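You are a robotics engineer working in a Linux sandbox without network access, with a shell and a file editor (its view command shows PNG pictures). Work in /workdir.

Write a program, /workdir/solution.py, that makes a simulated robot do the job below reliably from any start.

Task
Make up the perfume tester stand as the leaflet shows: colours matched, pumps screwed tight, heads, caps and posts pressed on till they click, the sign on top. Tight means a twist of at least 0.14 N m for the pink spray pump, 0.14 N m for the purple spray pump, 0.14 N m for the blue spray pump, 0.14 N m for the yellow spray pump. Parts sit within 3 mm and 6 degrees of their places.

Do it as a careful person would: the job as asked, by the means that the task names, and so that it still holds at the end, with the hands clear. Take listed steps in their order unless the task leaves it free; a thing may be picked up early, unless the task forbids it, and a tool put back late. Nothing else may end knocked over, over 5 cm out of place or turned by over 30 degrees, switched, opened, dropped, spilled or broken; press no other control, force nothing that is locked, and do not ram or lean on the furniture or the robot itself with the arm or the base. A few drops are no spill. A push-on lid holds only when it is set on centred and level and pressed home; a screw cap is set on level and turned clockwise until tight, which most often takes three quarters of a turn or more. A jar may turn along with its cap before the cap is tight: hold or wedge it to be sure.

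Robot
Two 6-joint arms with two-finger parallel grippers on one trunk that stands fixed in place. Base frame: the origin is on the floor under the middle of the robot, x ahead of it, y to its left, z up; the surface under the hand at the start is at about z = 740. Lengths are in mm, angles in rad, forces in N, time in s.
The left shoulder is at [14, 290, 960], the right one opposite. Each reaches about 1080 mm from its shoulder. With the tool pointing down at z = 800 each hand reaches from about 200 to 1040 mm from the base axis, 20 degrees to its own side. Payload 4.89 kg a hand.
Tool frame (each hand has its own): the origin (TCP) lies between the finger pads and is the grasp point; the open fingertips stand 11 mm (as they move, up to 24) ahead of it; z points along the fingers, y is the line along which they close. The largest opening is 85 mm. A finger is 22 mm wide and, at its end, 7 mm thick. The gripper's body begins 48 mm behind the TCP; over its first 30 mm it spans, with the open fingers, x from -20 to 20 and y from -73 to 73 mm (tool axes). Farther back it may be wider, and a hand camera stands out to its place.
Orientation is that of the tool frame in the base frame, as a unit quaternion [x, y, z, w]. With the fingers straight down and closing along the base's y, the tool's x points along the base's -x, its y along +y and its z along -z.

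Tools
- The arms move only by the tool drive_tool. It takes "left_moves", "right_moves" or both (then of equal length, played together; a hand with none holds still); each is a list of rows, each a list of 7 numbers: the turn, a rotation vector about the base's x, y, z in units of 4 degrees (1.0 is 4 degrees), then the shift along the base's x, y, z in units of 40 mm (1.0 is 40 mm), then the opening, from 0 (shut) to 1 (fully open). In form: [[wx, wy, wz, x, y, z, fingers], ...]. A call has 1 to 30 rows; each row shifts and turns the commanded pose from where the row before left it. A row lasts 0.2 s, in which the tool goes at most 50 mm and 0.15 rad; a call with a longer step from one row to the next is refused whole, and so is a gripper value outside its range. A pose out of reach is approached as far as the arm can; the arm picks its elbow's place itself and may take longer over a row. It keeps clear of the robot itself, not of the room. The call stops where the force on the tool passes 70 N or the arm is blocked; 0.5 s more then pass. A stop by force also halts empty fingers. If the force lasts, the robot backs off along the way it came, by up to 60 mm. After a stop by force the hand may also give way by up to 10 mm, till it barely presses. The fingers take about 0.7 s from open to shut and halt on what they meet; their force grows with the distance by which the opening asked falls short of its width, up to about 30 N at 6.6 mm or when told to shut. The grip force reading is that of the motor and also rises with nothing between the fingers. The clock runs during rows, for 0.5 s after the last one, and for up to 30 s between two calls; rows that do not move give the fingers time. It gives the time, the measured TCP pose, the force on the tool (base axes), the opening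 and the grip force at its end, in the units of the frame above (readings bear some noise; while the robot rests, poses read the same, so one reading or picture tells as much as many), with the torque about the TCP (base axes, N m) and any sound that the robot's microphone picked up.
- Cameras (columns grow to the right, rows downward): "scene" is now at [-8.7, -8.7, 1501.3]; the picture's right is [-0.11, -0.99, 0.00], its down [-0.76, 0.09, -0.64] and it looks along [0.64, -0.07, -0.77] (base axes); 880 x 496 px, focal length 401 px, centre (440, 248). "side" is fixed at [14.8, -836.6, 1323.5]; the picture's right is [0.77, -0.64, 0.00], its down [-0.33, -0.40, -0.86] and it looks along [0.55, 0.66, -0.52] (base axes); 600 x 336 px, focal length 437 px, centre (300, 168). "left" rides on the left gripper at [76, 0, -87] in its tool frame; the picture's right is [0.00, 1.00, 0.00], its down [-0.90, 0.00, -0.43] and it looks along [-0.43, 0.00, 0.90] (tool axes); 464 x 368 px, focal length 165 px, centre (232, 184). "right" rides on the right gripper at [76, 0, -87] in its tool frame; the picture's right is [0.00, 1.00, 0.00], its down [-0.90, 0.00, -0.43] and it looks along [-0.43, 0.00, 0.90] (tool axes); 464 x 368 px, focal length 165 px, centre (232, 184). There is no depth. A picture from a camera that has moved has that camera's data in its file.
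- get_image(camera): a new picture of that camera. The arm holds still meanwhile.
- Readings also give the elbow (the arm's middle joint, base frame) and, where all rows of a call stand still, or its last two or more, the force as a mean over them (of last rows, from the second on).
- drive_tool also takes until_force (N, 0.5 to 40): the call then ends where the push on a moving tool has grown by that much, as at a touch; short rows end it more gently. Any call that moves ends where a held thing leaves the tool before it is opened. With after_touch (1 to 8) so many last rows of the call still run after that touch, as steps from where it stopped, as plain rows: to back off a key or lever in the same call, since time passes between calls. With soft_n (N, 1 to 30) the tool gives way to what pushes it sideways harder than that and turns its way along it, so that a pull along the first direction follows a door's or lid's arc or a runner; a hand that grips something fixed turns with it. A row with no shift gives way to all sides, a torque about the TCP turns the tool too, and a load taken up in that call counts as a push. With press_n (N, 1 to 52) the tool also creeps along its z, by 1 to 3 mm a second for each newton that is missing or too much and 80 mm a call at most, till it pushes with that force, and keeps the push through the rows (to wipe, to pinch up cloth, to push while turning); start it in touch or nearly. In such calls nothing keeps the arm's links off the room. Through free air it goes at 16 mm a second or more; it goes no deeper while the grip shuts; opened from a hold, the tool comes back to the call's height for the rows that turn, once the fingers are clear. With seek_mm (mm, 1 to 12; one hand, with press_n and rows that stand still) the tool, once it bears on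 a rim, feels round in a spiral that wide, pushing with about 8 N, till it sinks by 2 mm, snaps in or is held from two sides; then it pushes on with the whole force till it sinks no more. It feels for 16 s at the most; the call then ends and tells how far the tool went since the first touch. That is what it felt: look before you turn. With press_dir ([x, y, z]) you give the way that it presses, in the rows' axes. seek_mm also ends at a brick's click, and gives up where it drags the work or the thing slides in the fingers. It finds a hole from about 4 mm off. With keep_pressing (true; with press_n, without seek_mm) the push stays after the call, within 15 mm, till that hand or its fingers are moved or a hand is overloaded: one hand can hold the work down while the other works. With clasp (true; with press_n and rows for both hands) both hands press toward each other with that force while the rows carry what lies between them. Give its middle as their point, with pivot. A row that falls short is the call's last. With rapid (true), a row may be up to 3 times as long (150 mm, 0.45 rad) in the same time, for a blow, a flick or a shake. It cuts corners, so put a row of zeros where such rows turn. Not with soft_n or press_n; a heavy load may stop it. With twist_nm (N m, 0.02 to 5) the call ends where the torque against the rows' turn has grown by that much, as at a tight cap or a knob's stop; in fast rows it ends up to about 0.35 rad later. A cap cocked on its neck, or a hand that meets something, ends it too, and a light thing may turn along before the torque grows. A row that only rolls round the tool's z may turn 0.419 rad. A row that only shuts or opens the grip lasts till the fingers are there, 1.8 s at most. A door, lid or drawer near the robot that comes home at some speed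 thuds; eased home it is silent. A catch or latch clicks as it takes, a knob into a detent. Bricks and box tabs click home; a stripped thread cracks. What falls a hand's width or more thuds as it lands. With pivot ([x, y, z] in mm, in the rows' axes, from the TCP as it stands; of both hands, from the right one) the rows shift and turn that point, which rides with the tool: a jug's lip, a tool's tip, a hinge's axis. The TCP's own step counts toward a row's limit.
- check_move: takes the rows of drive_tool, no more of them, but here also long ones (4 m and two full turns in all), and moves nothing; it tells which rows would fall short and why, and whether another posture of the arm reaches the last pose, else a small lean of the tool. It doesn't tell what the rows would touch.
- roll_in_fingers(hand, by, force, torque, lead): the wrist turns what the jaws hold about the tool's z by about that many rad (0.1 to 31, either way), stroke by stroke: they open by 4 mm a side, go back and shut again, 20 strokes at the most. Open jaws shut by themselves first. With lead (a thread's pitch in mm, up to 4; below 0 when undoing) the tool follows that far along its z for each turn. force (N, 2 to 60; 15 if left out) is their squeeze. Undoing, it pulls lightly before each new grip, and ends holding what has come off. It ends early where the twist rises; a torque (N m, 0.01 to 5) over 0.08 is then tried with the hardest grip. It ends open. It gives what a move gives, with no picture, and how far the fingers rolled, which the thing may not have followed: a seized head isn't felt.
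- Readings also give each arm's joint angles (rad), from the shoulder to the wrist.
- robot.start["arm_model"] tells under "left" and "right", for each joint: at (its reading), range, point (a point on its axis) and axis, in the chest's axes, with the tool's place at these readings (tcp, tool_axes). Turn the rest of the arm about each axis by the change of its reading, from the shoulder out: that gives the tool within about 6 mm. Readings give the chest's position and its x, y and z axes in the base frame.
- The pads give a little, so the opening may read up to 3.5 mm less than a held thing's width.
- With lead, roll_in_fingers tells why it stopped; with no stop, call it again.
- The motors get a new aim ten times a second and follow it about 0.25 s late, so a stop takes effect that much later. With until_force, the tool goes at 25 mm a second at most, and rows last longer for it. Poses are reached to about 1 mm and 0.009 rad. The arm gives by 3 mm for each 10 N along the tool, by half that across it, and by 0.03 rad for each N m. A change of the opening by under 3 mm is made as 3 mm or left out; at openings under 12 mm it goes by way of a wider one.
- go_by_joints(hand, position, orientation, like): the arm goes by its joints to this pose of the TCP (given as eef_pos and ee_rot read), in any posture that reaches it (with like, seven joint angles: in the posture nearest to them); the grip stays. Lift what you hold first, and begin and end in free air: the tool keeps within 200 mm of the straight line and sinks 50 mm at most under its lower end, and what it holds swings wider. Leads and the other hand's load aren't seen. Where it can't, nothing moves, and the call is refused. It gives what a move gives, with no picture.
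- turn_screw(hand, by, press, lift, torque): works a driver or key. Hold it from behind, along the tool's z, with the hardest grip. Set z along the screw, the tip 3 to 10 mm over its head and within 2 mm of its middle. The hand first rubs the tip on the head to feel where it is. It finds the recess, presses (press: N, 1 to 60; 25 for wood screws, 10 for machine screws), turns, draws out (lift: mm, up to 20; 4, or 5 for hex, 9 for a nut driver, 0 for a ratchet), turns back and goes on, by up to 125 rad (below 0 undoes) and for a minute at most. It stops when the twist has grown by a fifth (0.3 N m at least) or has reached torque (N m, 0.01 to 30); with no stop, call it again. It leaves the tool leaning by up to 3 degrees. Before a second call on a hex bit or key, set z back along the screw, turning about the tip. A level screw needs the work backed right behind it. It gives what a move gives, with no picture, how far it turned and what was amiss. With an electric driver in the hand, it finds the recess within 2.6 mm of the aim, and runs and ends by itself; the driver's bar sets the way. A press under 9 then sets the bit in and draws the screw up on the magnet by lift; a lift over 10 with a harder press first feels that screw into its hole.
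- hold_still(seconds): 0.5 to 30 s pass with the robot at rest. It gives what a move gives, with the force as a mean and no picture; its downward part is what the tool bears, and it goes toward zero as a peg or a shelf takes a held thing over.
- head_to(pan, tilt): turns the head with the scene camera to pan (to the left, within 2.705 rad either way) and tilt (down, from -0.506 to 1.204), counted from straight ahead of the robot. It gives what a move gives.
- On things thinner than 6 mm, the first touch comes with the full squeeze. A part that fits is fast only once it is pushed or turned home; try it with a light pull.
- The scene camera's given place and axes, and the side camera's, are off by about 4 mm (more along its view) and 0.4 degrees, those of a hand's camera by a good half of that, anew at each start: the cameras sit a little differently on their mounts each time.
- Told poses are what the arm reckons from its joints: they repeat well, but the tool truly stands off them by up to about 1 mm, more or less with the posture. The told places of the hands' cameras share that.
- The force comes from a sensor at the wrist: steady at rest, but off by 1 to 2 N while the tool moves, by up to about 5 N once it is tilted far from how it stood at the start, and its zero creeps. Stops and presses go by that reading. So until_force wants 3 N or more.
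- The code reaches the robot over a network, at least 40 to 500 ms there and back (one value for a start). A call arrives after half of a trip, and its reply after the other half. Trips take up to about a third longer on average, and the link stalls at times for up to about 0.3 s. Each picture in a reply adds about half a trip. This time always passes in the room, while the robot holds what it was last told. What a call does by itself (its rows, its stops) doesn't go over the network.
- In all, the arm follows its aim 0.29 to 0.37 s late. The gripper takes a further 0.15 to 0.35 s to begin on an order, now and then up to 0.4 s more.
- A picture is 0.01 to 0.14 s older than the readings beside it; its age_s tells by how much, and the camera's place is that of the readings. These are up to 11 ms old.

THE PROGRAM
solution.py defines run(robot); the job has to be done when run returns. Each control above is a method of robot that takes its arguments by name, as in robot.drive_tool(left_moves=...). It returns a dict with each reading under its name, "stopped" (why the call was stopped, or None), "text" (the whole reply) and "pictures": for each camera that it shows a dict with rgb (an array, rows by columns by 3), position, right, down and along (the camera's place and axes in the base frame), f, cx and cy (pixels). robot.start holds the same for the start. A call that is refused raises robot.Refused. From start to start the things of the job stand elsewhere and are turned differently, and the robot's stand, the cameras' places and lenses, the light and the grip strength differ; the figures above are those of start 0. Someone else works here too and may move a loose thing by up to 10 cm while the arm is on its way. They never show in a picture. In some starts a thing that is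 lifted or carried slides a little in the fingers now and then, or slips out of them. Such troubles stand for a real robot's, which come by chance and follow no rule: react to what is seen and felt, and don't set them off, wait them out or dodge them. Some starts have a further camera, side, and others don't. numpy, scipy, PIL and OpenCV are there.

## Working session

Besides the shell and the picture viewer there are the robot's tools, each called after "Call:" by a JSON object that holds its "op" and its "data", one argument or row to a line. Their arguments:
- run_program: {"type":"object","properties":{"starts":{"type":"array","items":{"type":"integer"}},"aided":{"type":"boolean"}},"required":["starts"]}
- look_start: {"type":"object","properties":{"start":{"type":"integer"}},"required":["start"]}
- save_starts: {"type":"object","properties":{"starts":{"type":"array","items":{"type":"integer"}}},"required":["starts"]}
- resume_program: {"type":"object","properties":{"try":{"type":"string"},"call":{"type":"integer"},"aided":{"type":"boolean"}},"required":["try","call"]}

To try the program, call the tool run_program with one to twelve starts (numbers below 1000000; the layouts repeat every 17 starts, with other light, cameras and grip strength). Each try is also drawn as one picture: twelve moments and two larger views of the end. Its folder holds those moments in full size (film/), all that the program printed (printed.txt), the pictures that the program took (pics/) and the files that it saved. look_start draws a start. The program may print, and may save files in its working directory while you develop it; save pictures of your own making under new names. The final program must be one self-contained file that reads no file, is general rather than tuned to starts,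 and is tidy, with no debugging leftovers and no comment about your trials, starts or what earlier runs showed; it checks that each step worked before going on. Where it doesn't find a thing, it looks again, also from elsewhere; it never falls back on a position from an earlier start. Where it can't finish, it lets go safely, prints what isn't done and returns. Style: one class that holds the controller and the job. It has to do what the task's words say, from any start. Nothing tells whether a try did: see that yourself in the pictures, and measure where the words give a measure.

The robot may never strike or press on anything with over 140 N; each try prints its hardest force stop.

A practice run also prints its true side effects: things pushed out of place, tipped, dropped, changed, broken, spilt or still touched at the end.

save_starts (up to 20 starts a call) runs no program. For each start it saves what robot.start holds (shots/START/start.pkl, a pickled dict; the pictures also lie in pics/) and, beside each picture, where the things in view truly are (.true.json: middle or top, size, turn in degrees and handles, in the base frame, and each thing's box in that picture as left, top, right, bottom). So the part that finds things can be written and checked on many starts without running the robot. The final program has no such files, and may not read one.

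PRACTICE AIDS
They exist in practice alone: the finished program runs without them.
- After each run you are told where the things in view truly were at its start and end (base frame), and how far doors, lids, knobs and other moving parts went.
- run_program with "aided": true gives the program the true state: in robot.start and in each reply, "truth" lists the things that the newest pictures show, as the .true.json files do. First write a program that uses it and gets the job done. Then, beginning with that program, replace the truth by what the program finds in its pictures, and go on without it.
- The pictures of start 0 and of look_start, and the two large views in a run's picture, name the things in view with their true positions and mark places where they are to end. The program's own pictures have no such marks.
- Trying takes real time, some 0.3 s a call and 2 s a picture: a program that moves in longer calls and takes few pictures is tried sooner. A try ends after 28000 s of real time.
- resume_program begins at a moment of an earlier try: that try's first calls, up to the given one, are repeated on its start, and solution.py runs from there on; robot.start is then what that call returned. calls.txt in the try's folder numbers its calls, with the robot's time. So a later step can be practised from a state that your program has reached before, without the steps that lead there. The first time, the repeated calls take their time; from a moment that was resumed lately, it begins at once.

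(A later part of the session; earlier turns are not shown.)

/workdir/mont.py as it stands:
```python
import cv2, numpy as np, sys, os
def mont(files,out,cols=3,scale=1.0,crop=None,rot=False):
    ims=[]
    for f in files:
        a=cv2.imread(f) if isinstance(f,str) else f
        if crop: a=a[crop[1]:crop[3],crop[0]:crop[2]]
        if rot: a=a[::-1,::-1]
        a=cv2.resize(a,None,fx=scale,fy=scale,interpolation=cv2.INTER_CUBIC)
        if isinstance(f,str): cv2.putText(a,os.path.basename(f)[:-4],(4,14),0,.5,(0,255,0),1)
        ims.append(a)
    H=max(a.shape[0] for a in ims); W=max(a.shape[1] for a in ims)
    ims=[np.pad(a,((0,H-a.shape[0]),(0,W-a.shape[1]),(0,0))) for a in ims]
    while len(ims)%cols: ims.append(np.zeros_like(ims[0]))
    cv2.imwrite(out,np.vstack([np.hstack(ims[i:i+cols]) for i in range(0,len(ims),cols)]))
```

View /workdir/view/a.png

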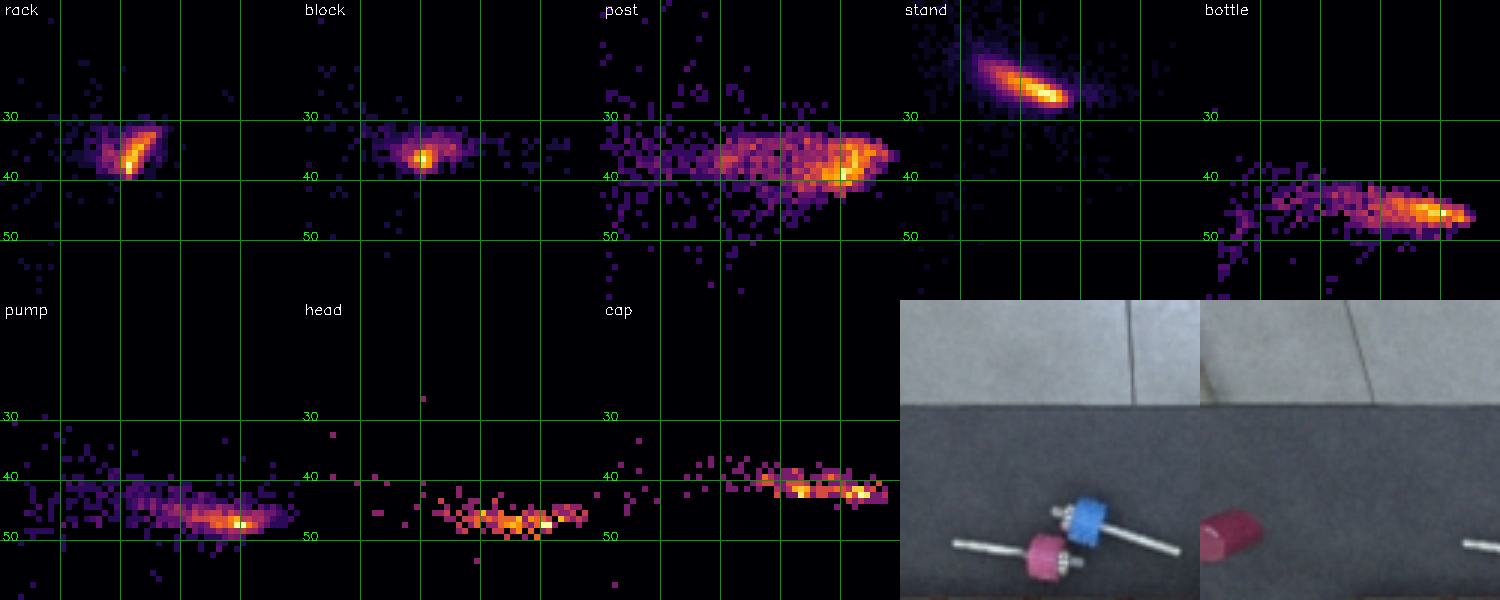

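```bash
cd /workdir; cat src/a_geometry.py
```

```text
"""Makes up the perfume tester stand: bottles, pumps, heads, caps, posts and sign.

Things are found by matching solid models against the colours in several pictures and are then
measured by their edges from close by. Every grasp is chosen for reach and room, and every step is
checked by touch, sound and sight. Lengths are in mm; poses are 4x4 matrices in the base frame.
"""
import functools
import itertools
from types import SimpleNamespace as Record

import cv2
import numpy as np
from numpy.linalg import inv, norm
from scipy.spatial import ConvexHull, cKDTree
from scipy.spatial.transform import Rotation

TABLE = 740.0
UP = np.array([0.0, 0.0, 1.0])
HANDS = {"left": 1, "right": -1}
COLOURS = ("pink", "purple", "blue", "yellow")


# ---------------------------------------------------------------- poses

def pose(place=(0, 0, 0), turn=(0, 0, 0)):
    """The pose, or stack of poses, with this place and rotation vector."""
    place, turn = np.broadcast_arrays(np.asarray(place, float), np.asarray(turn, float))
    out = np.zeros(place.shape[:-1] + (4, 4))
    out[..., :3, :3] = Rotation.from_rotvec(np.array(turn).reshape(-1, 3)).as_matrix().reshape(*place.shape, 3)
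    out[..., :3, 3], out[..., 3, 3] = place, 1
    return out


def spun(angle):
    return pose(turn=np.multiply.outer(angle, UP))


def spins(count):
    return spun(np.arange(count) * 2 * np.pi / count)


def pitched(degrees):
    return pose(turn=(0, np.radians(degrees), 0))


def nudged(frame, shift=(0, 0, 0), turn=(0, 0, 0)):
    """The pose shifted, and turned about its own origin, both in base axes."""
    out = pose(turn=turn) @ frame
    out[..., :3, 3] = frame[..., :3, 3] + shift
    return out


def at_height(frame, z):
    return nudged(frame, UP * (z - frame[2, 3]))


def step_between(start, end):
    return end[:3, 3] - start[:3, 3], Rotation.from_matrix(end[:3, :3] @ start[:3, :3].T).as_rotvec()


def placed(frame, points):
    return points @ np.swapaxes(frame[..., :3, :3], -1, -2) + frame[..., None, :3, 3]


def unit(vectors):
    return vectors / np.maximum(norm(vectors, axis=-1, keepdims=True), 1e-9)


def ramp(value, low, high):
    return np.clip((value - low) / (high - low), 0, 1)


DOWN = pitched(180)


# ---------------------------------------------------------------- solid models

def circle(count=32):
    angle = np.arange(count) * 2 * np.pi / count
    return np.c_[np.cos(angle), np.sin(angle)] * 1.003


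def rectangle(half_x, half_y, corner=0):
    signs = np.array([[1, 1], [-1, 1], [-1, -1], [1, -1]], float)
    if not corner:
        return signs * (half_x, half_y)
    angle = (np.linspace(0, np.pi / 2, 5) + np.arange(4)[:, None] * np.pi / 2).ravel()
    return np.repeat(signs * (half_x - corner, half_y - corner), 5, 0) + corner * np.c_[np.cos(angle), np.sin(angle)]


def solid(outline, levels, stuff=None, frame=np.eye(4)):
    """A convex body: the outline, scaled at each (height, scale). Its edges come in short bits."""
    rings = placed(frame, np.array([np.c_[outline * scale, np.full(len(outline), z)] for z, scale in levels]))
    after = np.roll(rings, -1, 1)
    sides = unit(np.cross(after[:-1] - rings[:-1], rings[1:] - rings[:-1]))
    lid = np.broadcast_to(frame[:3, 2], (1, len(outline), 3))
    faces = np.vstack([-lid, sides, lid])

    def rows(*parts):
        return np.vstack([part.reshape(-1, 3) for part in parts])

    start, run = rows(rings, rings[:-1]), rows(after - rings, rings[1:] - rings[:-1])
    count = np.ceil(norm(run, axis=1) / 2.5 + 0.1).astype(int)
    edge = np.repeat(np.arange(len(start)), count)
    along = (np.arange(len(edge)) - (np.cumsum(count) - count)[edge] + 0.5) / count[edge]
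    bits = np.stack([start[edge] + along[:, None] * run[edge], (run / count[:, None])[edge],
                     rows(faces[:-1], np.roll(sides, 1, 1))[edge], rows(faces[1:], sides)[edge]], 1)
    normals = rows(sides, lid[:, 0], -lid[:, 0])
    offsets = (normals * rows(rings[:-1], rings[-1, 0], rings[0, 0])).sum(1)
    return Record(corners=rows(rings), edges=bits, normals=normals, offsets=offsets, stuff=stuff)


def rod(radius, bottom, top, stuff=None, at=(0, 0)):
    return solid(circle() * radius, [(bottom, 1), (top, 1)], stuff, pose((*at, 0)))


def box(half_x, half_y, bottom, top, stuff=None, at=(0, 0)):
    return solid(rectangle(half_x, half_y), [(bottom, 1), (top, 1)], stuff, pose((*at, 0)))


def label(half_height, half_width, centre, stuff, angle):
    """A thin upright sheet that faces along x, spun about z by the angle."""
    return solid(rectangle(half_height, half_width), [(0, 1), (0.2, 1)], stuff, spun(angle) @ pose(centre) @ pitched(90))


def scatter(body, count):
    """Evenly spread points on a body, their normals and the body's area; count is a function of the area."""
    hull = ConvexHull(body.corners)
    a, b, c = body.corners[hull.simplices.T]
    areas = np.cumsum(norm(np.cross(b - a, c - a), axis=1)) / 2
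    index = np.arange(int(count(areas[-1]))) + 0.5
    face = np.searchsorted(areas, index / len(index) * areas[-1])
    u, v = np.sqrt(index * 0.7548777 % 1)[:, None], (index * 0.5698403 % 1)[:, None]
    return (1 - u) * a[face] + u * ((1 - v) * b[face] + v * c[face]), hull.equations[face, :3], areas[-1]


def within(points, bodies):
    return np.any([(points @ body.normals.T < body.offsets).all(1) for body in bodies], 0)


def model(*bodies):
    """A thing's shape: its bodies and edges, a skin of points, and fewer points that carry its colours."""
    skin = [scatter(body, lambda area: min(area / 10, 25 * area ** 0.45))[0] for body in bodies]
    samples = []
    for body in bodies:
        points, normals, area = scatter(body, lambda area: 10 + 0.8 * area ** 0.5)
        shown = ~within(points + 0.1 * normals, bodies) & bool(body.stuff)
        samples += [(point, normal * area ** 0.75 / len(points), body.stuff)
                    for point, normal in zip(points[shown], normals[shown])]
    edges = np.vstack([body.edges for body in bodies])
    return Record(bodies=bodies, edges=edges, skin=np.vstack(skin + [edges[::2, 0]]),
                  corners=np.vstack([body.corners for body in bodies]),
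                  points=np.array([s[0] for s in samples]), facing=np.array([s[1] for s in samples]),
                  stuffs=np.array([s[2] for s in samples]))


POCKETS = [(x, -24) for x in (-105, -35, 35, 105)]
TAGS = [(x, -55.5) for x, _ in POCKETS]
POST_HOLES = [(-120, 48), (120, 48)]
BLOCK_HOLES = [(-30, 0), (30, 0)]
RACK_HOLES = [(x, 0) for x in (-84, -28, 28, 84)]


def shape_of(kind, colour):
    if kind == "leaflet":
        bare = [box(15, 250, -1.1, -1, "table", (-17, 0)), *[box(60, 20, -1.1, -1, "table", (60, y)) for y in (-233, 233)]]
        return model(solid(rectangle(2, 211), [(0, 1), (315, 1)], "print", pitched(32)), *bare)
    if kind == "stand":
        return model(box(145, 66, 0, 30, "wood"), *[box(18.75, 18.75, 29.9, 30.15, None, at) for at in POCKETS],
                     *[box(22.2, 6.7, 30, 30.4, "tag", at) for at in TAGS],
                     *[rod(5.2, 29.9, 30.15, None, at) for at in POST_HOLES])
    if kind == "rack":
        return model(box(110, 20, 0, 64, "pale"))
    if kind == "block":
        return model(box(55, 18, 0, 25, "pale"))
    if kind == "sign":
        return model(box(135, 9, 0, 50, "wood"), *[rod(4.5, 49.9, 50.15, None, (x, 0)) for x, _ in POST_HOLES],
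                     *[label(21, 105, (9, 0, 25), "purple", angle) for angle in (np.pi / 2, -np.pi / 2)])
    if kind == "post":
        return model(rod(4.6, -19.5, 0, "yellow"), rod(7, 0, 115.5, "yellow"), rod(3.6, 115.5, 139.5, "yellow"))
    if kind == "bottle":
        levels = [(0, 0.78), (1.2, 0.93), (4, 1), (68, 1), (70.8, 0.93), (72, 0.78)]
        return model(solid(rectangle(18, 18, 4.2), levels, "white"), rod(8.7, 72, 85, "white"), rod(6.3, 84.9, 85.15),
                     *[label(19.6, 13.8, (18, 0, 45.6), colour, k * np.pi / 2) for k in range(4)])
    if kind == "pump":
        return model(rod(2.05, -55, 0, "white"), rod(14.7, 0, 20, colour), rod(11, 20, 29), rod(3, 29, 35))
    radius, height = {"head": (7.9, 16), "cap": (13.7, 32)}[kind]
    return model(solid(circle(), [(0, radius), (height - 0.8, radius), (height, radius - 0.8)], colour))


def fingertip(opening):
    """How far the fingertips stand ahead of the TCP."""
    return min(24, np.sqrt(57.15 ** 2 - (opening / 2 - 4.9) ** 2) - 32)


@functools.cache
def gripper(opening):
    """The hand's shape in the tool frame, with a skin that is finest near the fingertips."""
    half, tip = opening / 2, fingertip(opening)
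    bodies = [box(31, 40, -100, -62), rod(40, -200, -90), box(14, 22, -124, -82, None, (-42, 0)),
              box(36, 24, -126, -83, None, (66, 0))]
    knee = -60 - half * 0.5
    links = [(11, [(half, tip - 38), (half + 7, tip - 38), (half + 7, tip), (half, tip)]),
             (8, [(half + 7, tip - 42), (half + 19, tip - 42), (half + 13, tip - 8), (half + 7, tip - 4)]),
             (14, [(half + 7, tip - 40), (half + 32, tip - 43), (half + 34, tip - 52), (70, knee), (70, knee - 12), (30, -92)]),
             (20, [(half + 1, tip - 40), (half + 14, tip - 40), (half + 15, tip - 50), (22, -84), (6, -84), (6, -74)])]
    for side, (width, outline) in itertools.product((0, np.pi), links):
        bodies.append(solid(np.array(outline)[ConvexHull(outline).vertices], [(-width, 1), (width, 1)], None,
                            pose(turn=side * UP) @ pose(turn=np.full(3, 2 * np.pi / 27 ** 0.5))))
    shape = model(*bodies)
    cell = np.where(shape.skin[:, 2:] > -20, 4, 11)
    shape.skin = shape.skin[np.unique(np.c_[shape.skin // cell, cell], axis=0, return_index=True)[1]]
    return shape


# ---------------------------------------------------------------- arm

def arm_chain(arm, angles):
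    """Tool poses for rows of joint angles, and a point and the direction of each joint's axis."""
    frame, points, axes = arm.chest, [], []
    for point, axis, angle in zip(arm.points, arm.axes, (angles - arm.zero).T):
        frame = frame @ pose(point, np.outer(angle, axis))
        points.append(frame[:, :3, 3])
        axes.append(frame[:, :3, :3] @ axis)
        frame = frame @ pose(-point)
    return frame @ arm.tool, np.stack(points, 1), np.stack(axes, 1)


def arm_angles(arm, tools):
    """Joint angles for tool poses, in the posture of the start, and whether they keep off the limits."""
    angles = np.tile(arm.zero, (len(tools), 1))
    for _ in range(40):
        now, points, axes = arm_chain(arm, angles)
        error = np.c_[(tools - now)[:, :3, 3] / 300, (tools - now)[:, :3, 2]]
        slope = np.dstack([np.cross(axes, now[:, None, :3, 3] - points) / 300, np.cross(axes, now[:, None, :3, 2])])
        step = np.linalg.solve(slope @ slope.transpose(0, 2, 1) + 1e-3 * np.eye(6), slope @ error[..., None])[..., 0]
        angles = np.clip(angles + step / np.maximum(abs(step).max(1, keepdims=True) / 0.4, 1), *arm.limits.T)
        if abs(step).max() < 1e-5:
            break
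    roll = np.arctan2((np.cross(now[:, :3, 0], tools[:, :3, 0]) * axes[:, 5]).sum(1),
                      (now[:, :3, 0] * tools[:, :3, 0]).sum(1))
    angles[:, 5] = (angles[:, 5] + roll + np.pi) % (2 * np.pi) - np.pi
    spare = np.minimum(angles - arm.limits[:, 0], arm.limits[:, 1] - angles)
    return angles, (norm(error, axis=1) < 3e-3) & (spare > (0.1, 0.1, 0.3, 0.1, 0.1, 0.1)).all(1)
```

```bash
cd /workdir; cat src/b_sight.py; cat dev/data.py; cat /tmp/a.py
```

```text
from a_geometry import *
# ---------------------------------------------------------------- pictures

HUES = {  # middle hue, its tolerance, and the least and most saturation, with the table taken as grey
    "pink": (344, 16, 0.24, 1), "purple": (270, 22, 0.22, 1), "blue": (213, 16, 0.24, 1),
    "yellow": (44, 9, 0.55, 1), "wood": (23, 7, 0.22, 1), "pale": (37, 5, 0.25, 0.7)}
SHOWS = {"tag": COLOURS, "print": (*HUES, "white", "table")}


def view_of(picture):
    told = pose(picture["position"])
    told[:3, :3] = Rotation.from_matrix(np.transpose([picture[axis] for axis in ("right", "down", "along")])).as_matrix()
    rgb = picture["rgb"]
    return Record(rgb=rgb, size=np.array(rgb.shape[1::-1]), told=told, frame=told, focal=picture["f"],
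                  centre=np.array([picture["cx"], picture["cy"]]) - 0.5, hand_depth=np.full(rgb.shape[:2], np.inf, "f4"))


def pixel_of(view, points):
    """Where points, given in the camera's frame, lie in the picture."""
    return points[..., :2] / np.maximum(points[..., 2:], 1) * view.focal + view.centre


def lookup(view, points):
    """The nearest pixels of points in the camera's frame, and whether they are in the picture."""
    pixels = np.rint(pixel_of(view, points)).astype(int)
    kept = np.clip(pixels, 3, view.size - 4)
    return (kept[..., 1], kept[..., 0]), (kept == pixels).all(-1) & (points[..., 2] > 20)


def rays_of(view, columns, rows):
    columns, rows = np.broadcast_arrays(columns - view.centre[0], rows - view.centre[1])
    return np.stack([columns / view.focal, rows / view.focal, np.ones(rows.shape)], -1)


def on_level(view, rays, z):
    rays = rays @ view.frame[:3, :3].T
    return view.frame[:3, 3] + rays * ((z - view.frame[2, 3]) / np.minimum(rays[..., 2], -1e-3))[..., None]


def depth_of(rays, body, frame, grow=0.0):
    """The depth at which rays from the camera enter a body posed in the camera's frame; inf on a miss."""
    normals = body.normals @ frame[:3, :3].T
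    slope = np.tensordot(normals, rays, (1, -1))
    reach = (body.offsets + grow + normals @ frame[:3, 3]).reshape((-1,) + (1,) * (slope.ndim - 1))
    depth = reach / np.where(abs(slope) < 1e-9, 1e-9, slope)
    enter, leave = np.where(slope < 0, depth, 0).max(0), np.where(slope < 0, np.inf, depth).min(0)
    return np.where((0 < enter) & (enter < leave), enter, np.inf)


def wipe(view):
    view.depth = view.hand_depth.copy()
    view.spent = {stuff: np.zeros(view.depth.shape, bool) for stuff in SHOWS["print"]}


def draw(view, shape, frame):
    """Enters a known thing in a view: it hides what lies behind it, and its colours are accounted for."""
    frame = inv(view.frame) @ frame
    for body in shape.bodies:
        corners = placed(frame, body.corners)
        pixels = pixel_of(view, corners)
        low, high = np.clip([pixels.min(0) - 3, pixels.max(0) + 5], 0, view.size).astype(int)
        if corners[:, 2].max() < 1 or (low == high).any():
            continue
        window = np.s_[low[1]:high[1], low[0]:high[0]]
        depth = depth_of(rays_of(view, np.arange(low[0], high[0]), np.arange(low[1], high[1])[:, None]), body, frame)
        view.depth[window] = np.minimum(view.depth[window], depth)
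        covered = cv2.dilate(np.isfinite(depth).astype(np.uint8), np.ones((5, 5))) > 0
        for stuff in SHOWS.get(body.stuff, [body.stuff] if body.stuff else []):
            view.spent[stuff][window] |= covered


def table_colour(view):
    """The colour of the bare table in front of the robot, or None if too little of it is in view."""
    rows, columns = np.mgrid[:view.size[1]:3, :view.size[0]:3]
    rgb, spot = view.rgb[::3, ::3].astype(float), on_level(view, rays_of(view, columns, rows), TABLE)
    value = rgb.max(2)
    bare = (np.isinf(view.depth[::3, ::3]) & (abs(spot[..., :2] - (750, 0)) < (290, 620)).all(2)
            & (rgb.min(2) > 0.72 * value))
    if bare.sum() < 300:
        return None
    return np.median(rgb[bare & (abs(np.log((value + 1) / np.percentile(value[bare] + 1, 30))) < 0.3)], 0)


def sort_colours(view, grey):
    """For each stuff, a map of how well the pixels fit it, from -100 to 100."""
    rgb = cv2.GaussianBlur(view.rgb.astype("f4"), (0, 0), 0.6) / grey.astype("f4")
    hue, saturation, value = cv2.split(cv2.cvtColor(rgb, cv2.COLOR_RGB2HSV))
    maps = {stuff: ramp(abs((hue - middle + 180) % 360 - 180), wide + 3, wide - 1) * ramp(value, 0.25, 0.45)
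            * ramp(saturation, least - 0.08, least + 0.08) * ramp(saturation, most + 0.1, most)
            for stuff, (middle, wide, least, most) in HUES.items()}
    around = cv2.medianBlur(np.uint8(np.clip(value, 0.9, 1.3) * 100), 25) / 100
    maps["white"] = ramp(value / around, 1.1, 1.4) * ramp(saturation, 0.32, 0.2)
    maps["tag"] = np.max([maps[colour] for colour in COLOURS], 0)
    maps["table"] = ramp(value, 1.7, 1.4) * ramp(saturation, 0.26, 0.16)
    maps["print"] = ramp(value, 1.45, 1.8) * ramp(saturation, 0.26, 0.16)
    view.maps = {stuff: np.int8(200 * chance - 100) for stuff, chance in maps.items()}


def unspent(view, stuff):
    return np.where(np.any([view.spent[one] for one in SHOWS.get(stuff, [stuff])], 0), 0, view.maps[stuff])


def matcher(views, shape, drawn=False):
    """A function that tells for poses how well the views' colours fit the shape (-1 to 1), and the share seen."""
    stuffs, index = np.unique(shape.stuffs, return_inverse=True)
    maps = [np.array([view.maps[stuff] if drawn else unspent(view, stuff) for stuff in stuffs]) for view in views]

    def match(frames):
        agree, seen, whole = np.zeros((3, len(frames)))
        for view, fits in zip(views, maps):
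            local = inv(view.frame) @ frames
            near = np.flatnonzero(local[:, 2, 3] > norm(local[:, :2, 3], axis=1) / 2 - 100)
            points = placed(local[near], shape.points)
            area = np.maximum(-np.einsum("nij,nij->ni", points, shape.facing @ local[near, :3, :3].transpose(0, 2, 1)), 0)
            area *= view.focal ** 2 / np.maximum(points[..., 2], 20) ** 3
            pixels, inside = lookup(view, points)
            whole[near] += area.sum(1)
            area *= inside & (points[..., 2] < view.depth[pixels] + 3)
            agree[near] += (area * fits[(index, *pixels)]).sum(1) / 100
            seen[near] += area.sum(1)
        return agree / (seen + 0.03 * whole + 1), seen / (whole + 1e-9)

    return match


def search(views, shape, rests, allowed, chance, seeds=1500):
    """The best allowed pose of a shape that rests in one of the given ways, and its match.

    Guesses put a point of the shape on a pixel of its colour; the best ones are then shaken and kept in turn.
    """
    match, guesses = matcher(views, shape), []
    stuffs = [stuff for stuff in np.unique(shape.stuffs) if stuff != "white"]
    for view, stuff in itertools.product(views, stuffs):
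        rows, columns = np.nonzero(cv2.erode(np.uint8(unspent(view, stuff) > 30), np.ones((2, 2))) & np.isinf(view.hand_depth))
        if len(rows):
            count = 4 * seeds // len(views)
            pick = chance.integers(len(rows), size=count)
            frames = spun(chance.uniform(0, 2 * np.pi, count)) @ rests[chance.integers(len(rests), size=count)]
            point = placed(frames, chance.choice(shape.points[shape.stuffs == stuff], count)[:, None])[:, 0]
            frames = nudged(frames, on_level(view, rays_of(view, columns[pick], rows[pick]), point[:, 2]) - point)
            guesses.append(frames[allowed(frames)])
    frames = np.vstack(guesses + [np.empty((0, 4, 4))])
    if not len(frames):
        return None, -1.0
    return climb(match, shape, chance.permutation(frames)[:seeds], chance, np.ptp(shape.corners, axis=0).max() / 12 + 2)


def climb(match, shape, frames, chance, stride):
    """Shakes the best of some poses over the table, ever more gently; gives the best pose and its match."""
    radius = norm(shape.corners[:, :2], axis=1).max() + np.ptp(shape.corners[:, 2]) / 4
    score = match(frames)[0]
    while True:
        order = np.argsort(-score)[:24]
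        frames, score = frames[order], score[order]
        if stride < 0.7:
            return frames[0], score[0]
        shake = chance.normal(0, stride, (240, 3))
        more = nudged(frames[np.arange(240) % len(frames)], shake * (1, 1, 0), shake * UP * 1.5 / radius)
        frames, score, stride = np.vstack([frames, more]), np.r_[score, match(more)[0]], stride * 0.65


def edges_in(view, shape, frame):
    """The bits of a shape's edges that show with the shape so posed in the camera's frame."""
    edges = shape.edges
    towards = unit(inv(frame)[:3, 3] - edges[:, 0])
    first, second = (towards * edges[:, 2]).sum(1), (towards * edges[:, 3]).sum(1)
    sharp = (edges[:, 2] * edges[:, 3]).sum(1) < 0.5
    edges = edges[(first * second < 0) | (sharp & (np.minimum(first, second) > 0.15))]
    points = placed(frame, edges[:, 0])
    pixels, shown = lookup(view, points)
    shown &= points[:, 2] < cv2.erode(view.depth, np.ones((3, 3)))[pixels] + 4
    for body in shape.bodies:
        shown &= depth_of(points, body, frame, -0.15) > 1
    return edges[shown]


def trace_edges(view, shape, frame, reach):
    """Looks across each shown bit of edge for the picture's own edge, up to about reach pixels off."""
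    edges = edges_in(view, shape, frame)
    if not len(edges):
        return None
    pixels = pixel_of(view, placed(frame, edges[:, 0]))
    run = pixel_of(view, placed(frame, edges[:, 0] + edges[:, 1])) - pixels
    across, steps = unit(run)[:, ::-1] * (1, -1), np.arange(-reach - 1.5, reach + 1.6, 0.5)
    grid = (pixels[:, None, None] + steps[:, None, None] * across[:, None, None]
            + np.array([[-1], [0], [1]]) * unit(run)[:, None, None]).reshape(len(edges), -1, 2).astype("f4")
    profile = cv2.remap(view.rgb.astype("f4"), grid, None, cv2.INTER_CUBIC, borderMode=cv2.BORDER_REPLICATE)
    profile = profile.reshape(len(edges), -1, 3, 3).mean(2) @ [[0.33, 0.8, 0.4], [0.33, -0.8, 0.4], [0.33, 0, -0.8]]
    rise = norm(profile[:, 4:] - profile[:, :-4], axis=2)
    before, middle, after, steps = rise[:, :-2], rise[:, 1:-1], rise[:, 2:], steps[3:-3]
    merit = np.sqrt(middle) * (middle >= before) * (middle > after) * np.exp(-0.5 * (steps / reach) ** 2)
    best = np.arange(len(edges)), merit.argmax(1)
    offset = steps[best[1]] + 0.25 * (before - after)[best] / np.minimum((before - 2 * middle + after)[best], -1e-6)
    length, found = np.minimum(norm(run, axis=1), 3) / 3, merit[best] > 0
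    return Record(points=edges[:, 0], pixels=pixels + across * (offset * found)[:, None], across=across, length=length,
                  weight=length * found * ramp(middle[best], 5, 20))


def fit_edges(scenes, spread, reaches=(4, 3, 2, 1.5, 1.5)):
    """Finds the numbers, expected within spread of zero, for which the models' edges lie on the pictures'.

    scenes(numbers) lists (view, shape, pose in the camera's frame). Also gives the share of edge confirmed.
    """
    numbers, stiffness = np.zeros(len(spread)), np.diag((0.5 / np.maximum(spread, 1e-4)) ** 2)
    for reach in reaches:
        traces = [trace_edges(*scene, reach) for scene in scenes(numbers)]
        if not any(traces):
            return numbers, 0.0

        def misses(trial):
            return np.concatenate([((pixel_of(view, placed(frame, trace.points)) - trace.pixels) * trace.across).sum(1)
                                   for (view, _, frame), trace in zip(scenes(trial), traces) if trace])

        weight, length = np.hstack([(trace.weight, trace.length) for trace in traces if trace])
        start = miss = misses(numbers)
        slope = np.transpose([(misses(numbers + step) - start) / 1e-5 for step in 1e-5 * np.eye(len(spread))])
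        for _ in range(5):
            pull = slope.T * weight / (1 + (4 * miss / reach) ** 2) ** 1.5
            step = -np.linalg.solve(pull @ slope + stiffness, pull @ start + stiffness @ numbers)
            miss = start + slope @ step
        numbers = numbers + step
    return numbers, weight[abs(miss) < 0.7].sum() / length.sum()
import sys,pickle,time,glob; sys.path[:0]=['/workdir','/workdir/src']
from mont import mont
import numpy as np
np.set_printoptions(precision=2,suppress=True,linewidth=220)
from a_geometry import *
KIND={'tester stand':'stand','scent sign':'sign','perfume bottle':'bottle','spray pump':'pump','spray head':'head','dust cap':'cap'}
def key_of(name):
    for k,v in KIND.items():
        if name.endswith(k): return v,(name[:-len(k)].strip() or None)
def true_pose(t):
    kind,col=key_of(t['name']); c=np.array(t['centre']); R=spun(np.radians(t['yaw']))
    if kind=='pump' and t['tilt']>45: R=R@pitched(90); c=c+R[:3,2]*10
    elif kind=='pump': c=c+UP*10
    else: c[2]=t['foot_top_z'][0]
    return nudged(R,c)
def truths(P):
    T={}
    for p in P:
        for t in p.get('truth') or []:
            if key_of(t['name']): T.setdefault(key_of(t['name']),true_pose(t))
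    return T
SETS=(1,2,3,6,7,10,14,16)
def load(s): return pickle.load(open(f'/workdir/runs/007_start{s}/pics.pkl','rb'))
from b_sight import *
MOUNT=pose((76,0,-87)); a=np.arcsin(0.43); MOUNT[:3,:3]=np.transpose([[0,1,0],[-np.cos(a),0,-np.sin(a)],[-np.sin(a),0,np.cos(a)]])
def overlay(v,items,scale=3,crop=None,at=None):
    a=cv2.resize(v.rgb[...,::-1].copy(),None,fx=scale,fy=scale,interpolation=cv2.INTER_CUBIC); U=[]
    for sh,T in items:
        C=inv(v.frame)@T; uv=pixel_of(v,placed(C,edges_in(v,sh,C)[:,0])); U.append(uv)
        for q in (uv+.5)*scale-.5: cv2.circle(a,tuple(np.round(q).astype(int)),0 if scale<5 else 1,(0,255,0),-1)
    if crop:
        U=np.vstack(U); c=(U.min(0)+U.max(0))/2*scale if len(U) else np.array([0,0])
        if at is not None: c=np.array(at)*scale
        a=cv2.getRectSubPix(a,(crop,crop),(round(c[0])+.5*(1-crop%2),round(c[1])+.5*(1-crop%2)))
    return a
import sys; sys.path.insert(0,'/workdir/dev')
from data import *
def prep(p):
    v=view_of(p); wipe(v)
    if p['cam']!='scene': draw(v,gripper(85),v.told@inv(MOUNT)); v.hand_depth=v.depth
    wipe(v); sort_colours(v,table_colour(v)); return v
rng=np.random.default_rng(0)
def cal(vs,sh,T,spread=(4,4,6,.01,.01,.01,4,4,2,.02)):
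    def scenes(x): 
        F=nudged(T,x[6:9],UP*x[9]); M=pose(x[:3],x[3:6]); return [(v,sh,inv(v.told@M)@F) for v in vs]
    return fit_edges(scenes,np.array(spread),(5,4,3,2,1.5,1.5))
ims=[]
ok=lambda F:(abs(F[:,:2,3]-(700,0))<(420,750)).all(1)
flat=pose([(0,0,740)])
for s in SETS:
    P=load(s); T=truths(P); V=[prep(p) for p in P]
    sv=[v for v,p in zip(V,P) if p['tag']!='cal']
    sh=shape_of('leaflet',None); L,m=search(V[:1],sh,flat,lambda F:ok(F)&(F[:,0,0]>.8),rng); items=[(sh,L)]; out=[f'leaflet {m:.2f}']
    for v in V: draw(v,sh,L)
    sh=shape_of('stand',None); F,m=search(sv,sh,flat,ok,rng)
    for h in HANDS:
        x,sup=cal([v for v,p in zip(V,P) if p['tag']=='cal' and p['cam']==h],sh,F)
        for v,p in zip(V,P):
            if p['cam']==h: v.frame=nudged(v.told@pose(x[:3],x[3:6]),-UP*x[8])
    F=nudged(F,x[6:9]*(1,1,0),UP*x[9]); items.append((sh,F)); sv=sv[1:]
    for v in sv:
        wipe(v)
        for a,b in items: draw(v,a,b)
    t=time.time()
    for k,c in [('rack',None),('block',None),('sign',None),('post',None),('post',None)]+[(k,c) for k in('bottle','pump','cap','head') for c in COLOURS]:
        sh=shape_of(k,c); rests={'post':pose([(0,0,765.5)]),'pump':np.array([pose((0,0,754.7))@pitched(90),pose((0,0,804))])}.get(k,flat)
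        F,m=search(sv,sh,rests,ok,rng); items.append((sh,F))
        for v in sv: draw(v,sh,F)
        e=f'{norm((F-T[k,c])[:3,3]):.1f}' if (k,c) in T else str(F[:2,3].round())
        out.append(f'{k[:2]}{(c or "")[:2]} {m:.2f} {e}')
    print(s,round(time.time()-t),' | '.join(out))
    wipe(V[0]); ims.append(overlay(V[0],items,1)[30:360,150:780])
mont(ims,'/workdir/view/a.png',3)
```

```bash
cd /workdir; cat solution.py; echo -----; cat dev/basic.py; echo ----; cat dev/exp.py | head -120; ls runs shots | head -60; cat shots/0/pics/*scene*.true.json | head -60
```

```text
import sys; sys.path[:0]=['/workdir/dev','/workdir/src']
from basic import *
from a_geometry import *
def run(robot):
    c=C(robot)
    try: job(c)
    finally: c.save(); print('\n'*3000)
def job(c):
    for h,s in HANDS.items():
        p=c.pose(h)[0]; c.go(h,[p[0],p[1],max(p[2],1040)]); c.go(h,[330,600*s,1080],Rz(30*s)@R0)
    c.pic('scene','scene')
    st=[t for t in c.pics[-1]['truth'] if 'stand' in t['name']][0]['centre']
    for h,s in HANDS.items():
        ys=(400,80) if s>0 else (-560,-250)
        for x,y in ((500,0),(680,0),(860,0),(860,1),(680,1),(500,1)):
            c.go(h,[x,ys[y],990],R0,still=1); c.pic(h,'survey')
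        az=np.degrees(np.arctan2(st[1]-420*s,st[0]-60))+s*12
        for yaw,tilt in ((-135,0),(-45,0),(-45,35),(45,35),(45,0),(135,0)):
            R=Rz(az+yaw)@Ry(tilt)@R0
            p=np.array([st[0],st[1],950.]); 
            if tilt: p=p-Rz(az+yaw)@np.array([-80.,0,0])
            else: p=p+Rz(az+yaw)@np.array([20.,0,0])
            c.go(h,p,R,still=1); c.pic(h,'cal')
        c.go(h,[st[0],st[1],1040],Rz(az)@R0); c.go(h,[330,600*s,1080],Rz(30*s)@R0)
    r=c.r.get_image(camera='left'); print([k for k in r])
-----
import numpy as np, time, os, sys, pickle
from scipy.spatial.transform import Rotation as Rot
R0=np.array([[-1.,0,0],[0,1,0],[0,0,-1]])
def Rz(a): return Rot.from_euler('z',a,degrees=True).as_matrix()
def Ry(a): return Rot.from_euler('y',a,degrees=True).as_matrix()
def Rx(a): return Rot.from_euler('x',a,degrees=True).as_matrix()
class C:
    def __init__(s,robot):
        s.r=robot; s.st=robot.start; s.g={h:min(1,s.st[h+'_gripper_width']/85) for h in('left','right')}; s.pics=[]
        s.cmd={h:s.pose(h) for h in ('left','right')}
    def pose(s,h): return np.array(s.st[h+'_eef_pos']),Rot.from_quat(s.st[h+'_ee_rot']).as_matrix()
    def go(s,h,p=None,R=None,g=None,n=None,still=0,tag='',**kw):
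        p0,R_=s.cmd[h]
        p=p0 if p is None else np.array(p,float); R=R_ if R is None else R
        if g is not None: s.g[h]=g
        d=p-p0; w=Rot.from_matrix(R@R_.T).as_rotvec()
        n=n or int(max(1,np.ceil(np.linalg.norm(d)/40),np.ceil(np.linalg.norm(w)/0.13)))
        rows=[[float(v) for v in list(np.degrees(w)/4/n)+list(d/40/n)+[s.g[h]]]]*n+[[0]*6+[s.g[h]]]*still
        t=time.time()
        s.st=s.r.drive_tool(**{h+'_moves':rows},**kw)
        s.cmd[h]=(p,R) if not (s.st['stopped'] or kw) else s.pose(h)
        pm,Rm=s.pose(h)
        print('go',tag,h,np.round(p,1),n,'err',np.round(pm-p,1),np.round(Rot.from_matrix(Rm@R.T).as_rotvec(degrees=True),2),'F',s.st[h+'_ft_force'],'w',s.st[h+'_gripper_width'],s.st[h+'_finger_force'],s.st['stopped'],round(time.time()-t,2),s.st['time_s'])
    def pic(s,c,tag=''):
        r=s.r.get_image(camera=c); p=dict(r['pictures'][c]); p['cam']=c; p['tag']=tag; p['st']={k:v for k,v in s.st.items() if k not in('pictures','text')}; p['truth']=r.get('truth'); s.pics.append(p); return p
    def save(s): pickle.dump(s.pics,open('pics.pkl','wb'))
----
from basic import *
from vis import *
import re
def shapes():
    S={}
    S['stand']=model(box(145,66,0,30,'wood'),*[flat_mark(rectangle(18.75,18.75),((k-1.5)*70,-24),30,'dark') for k in range(4)],*[flat_mark(rectangle(22.2,6.7),((k-1.5)*70,-55.5),30.4,'tag') for k in range(4)],*[flat_mark(circle(24)*5.2,(k*120,48),30,'dark') for k in(-1,1)])
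    lab=[mark(np.array([[18.1,-13.8,26],[18.1,13.8,26],[18.1,13.8,65.3],[18.1,-13.8,65.3]])@yawed(k*np.pi/2).T,'c') for k in range(4)]
    S['bottle']=model(solid(rectangle(18.1,18.1,4.2),[(0,.78),(1.2,.93),(4,1),(68,1),(70.8,.93),(72,.78)],'white'),cylinder(8.7,72,85,'white'),flat_mark(circle(24)*6.3,(0,0),85,'d'),*lab)
    S['pump']=model(cylinder(2.05,-55,0,'white'),cylinder(14.7,0,18.5,'c'),cylinder(8,18.5,25,'m'),cylinder(3,25,34.5,'white'))
    S['head']=model(solid(circle(),[(0,7.9),(15.3,7.9),(16,7.2)],'c'))
    S['cap']=model(solid(circle(),[(0,13.7),(31,13.7),(32,12.7)],'c'))
    S['post']=model(cylinder(6.1,30,140,'b'),cylinder(3.6,140,164,'b'))
    S['sign']=model(box(135,9,0,50,'wood'),*[flat_mark(circle(20)*4.5,(k*120,0),50,'d') for k in(-1,1)])
    return S
S=shapes()
def tip(w): return min(24,11+np.sqrt(57.15**2-(w/2-4.9)**2)-43)
class E(C):
    mount={'right':np.array([-0.72,1.35,2.5,0,-.19,.35]),'left':np.array([1.38,-.77,5.6,-.11,-.5,-.08])}
    def view(s,h,tag=''):
        v=make_view(s.pic(h,tag)); w=s.st[h+'_gripper_width']; v.valid[200:]=False; d=int(w*.55); v.valid[200:290,232-d:232+d]=True
        return with_mount(v,s.mount[h])
    def fit(s,vs,name,p,R,free=(0,1,5),reaches=(5,4,3,2,1.5,1.5)):
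        pr=[3 if k in free else 1e-3 for k in range(3)]+[8 if k in free else 1e-3 for k in range(3,6)]
        x,i=adjust(np.zeros(6),lambda x:[(v,S[name],p+x[:3],rot(x[3:]/100)@R) for v in vs],reaches,pr)
        print('fit',name,(p+x[:3]).round(2),x.round(2),round(i.rms,2),round(i.support,2))
        return p+x[:3],rot(x[3:]/100)@R
    def say(s):
        known=('time_s','left_','right_','chest','head pan','left joints','right joints')
        t=[l for l in s.st['text'].split('\n') if not l.startswith(known)]
        if t: print('   TEXT',t)
    def go(s,*a,**k):
        C.go(s,*a,**k); s.say()
    def call(s,name,h,**k):
        s.st=getattr(s.r,name)(**k); s.cmd[h]=s.pose(h); print(name,k if 'moves' not in str(k) else {a:b for a,b in k.items() if 'moves' not in a},s.st[h+'_eef_pos'],'F',s.st[h+'_ft_force'],'T',s.st[h+'_wrist_torque'],'w',s.st[h+'_gripper_width'],s.st['stopped'],s.st['time_s']); s.say()
    def grip(s,h,w): s.go(h,g=w/85,tag='grip')
    def truth(s,h,*names):
        r=s.pic(h,'truth')
        for t in r['truth'] or []:
            if any(n in t['name'] for n in names): print('  truth',t)
    def up(s,h,z): s.go(h,np.r_[s.cmd[h][0][:2],z])
    def press(s,h,n,rows=5,**k): s.call('drive_tool',h,**{h+'_moves':[[0]*6+[s.g[h]]]*rows},press_n=n,**k)
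runs:
002_start0
003_start0
004_start0
004_start3
005_start0
006_start0
007_start1
007_start10
007_start14
007_start16
007_start2
007_start3
007_start6
007_start7

shots:
0
1
10
11
12
13
14
15
16
2
3
4
5
6
7
8
9
{"time_s": 0.0, "things": [{"name": "tester stand", "centre": [540.0, -130.0, 755.0], "size": [290.0, 132.0, 30.0], "yaw": 104.0, "tilt": 0, "foot_top_z": [740.0, 770.0], "box": [396, 234, 536, 320]}, {"name": "pink perfume bottle", "centre": [534.0, 92.0, 782.0], "size": [36.0, 36.0, 85.0], "yaw": -8.0, "tilt": 0, "foot_top_z": [740.0, 825.0], "box": [356, 264, 378, 295]}, {"name": "purple perfume bottle", "centre": [797.0, 362.0, 782.0], "size": [36.0, 36.0, 85.0], "yaw": -41.0, "tilt": 0, "foot_top_z": [740.0, 825.0], "box": [249, 192, 277, 224]}, {"name": "blue perfume bottle", "centre": [543.0, 329.0, 782.0], "size": [36.0, 36.0, 85.0], "yaw": -146.0, "tilt": 0, "foot_top_z": [740.0, 825.0], "box": [243, 270, 274, 305]}, {"name": "yellow perfume bottle", "centre": [508.0, 169.0, 782.0], "size": [36.0, 36.0, 85.0], "yaw": 57.0, "tilt": 0, "foot_top_z": [740.0, 825.0], "box": [317, 276, 345, 310]}, {"name": "scent sign", "centre": [688.0, 145.0, 765.0], "size": [270.0, 18.0, 50.0], "yaw": -179.0, "tilt": 0, "foot_top_z": [740.0, 790.0], "box": [340, 191, 352, 285]}, {"name": "pink spray pump", "centre": [477.0, -445.0, 755.0], "size": [29.0, 29.0, 90.0], "yaw": 67.0, "tilt": 90, "foot_top_z": [740.0, 769.0], "box": [587, 274, 628, 289]}, {"name": "pink spray head", "centre": [463.0, -344.0, 748.0], "size": [16.0, 16.0, 16.0], "yaw": 118.0, "tilt": 0, "foot_top_z": [740.0, 756.0], "box": [561, 290, 569, 300]}, {"name": "pink dust cap", "centre": [786.0, -382.0, 756.0], "size": [28.0, 28.0, 32.0], "yaw": -77.0, "tilt": 0, "foot_top_z": [740.0, 772.0], "box": [537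, 186, 548, 196]}, {"name": "purple spray pump", "centre": [616.0, -464.0, 755.0], "size": [29.0, 29.0, 90.0], "yaw": 93.0, "tilt": 90, "foot_top_z": [740.0, 769.0], "box": [576, 232, 610, 245]}, {"name": "purple spray head", "centre": [539.0, -323.0, 748.0], "size": [16.0, 16.0, 16.0], "yaw": 175.0, "tilt": 0, "foot_top_z": [740.0, 756.0], "box": [542, 264, 550, 273]}, {"name": "purple dust cap", "centre": [611.0, -341.0, 756.0], "size": [28.0, 28.0, 32.0], "yaw": 123.0, "tilt": 0, "foot_top_z": [740.0, 772.0], "box": [539, 234, 553, 251]}, {"name": "blue spray pump", "centre": [833.0, -88.0, 755.0], "size": [29.0, 29.0, 90.0], "yaw": 109.0, "tilt": 90, "foot_top_z": [740.0, 769.0], "box": [419, 186, 449, 200]}, {"name": "blue dust cap", "centre": [659.0, -605.0, 756.0], "size": [28.0, 28.0, 32.0], "yaw": 32.0, "tilt": 0, "foot_top_z": [740.0, 772.0], "box": [632, 212, 648, 228]}, {"name": "yellow spray pump", "centre": [726.0, -185.0, 755.0], "size": [29.0, 29.0, 90.0], "yaw": 59.0, "tilt": 90, "foot_top_z": [740.0, 769.0], "box": [459, 207, 492, 221]}, {"name": "yellow spray head", "centre": [530.0, -578.0, 748.0], "size": [16.0, 16.0, 16.0], "yaw": -155.0, "tilt": 0, "foot_top_z": [740.0, 756.0], "box": [647, 257, 656, 266]}]}
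```

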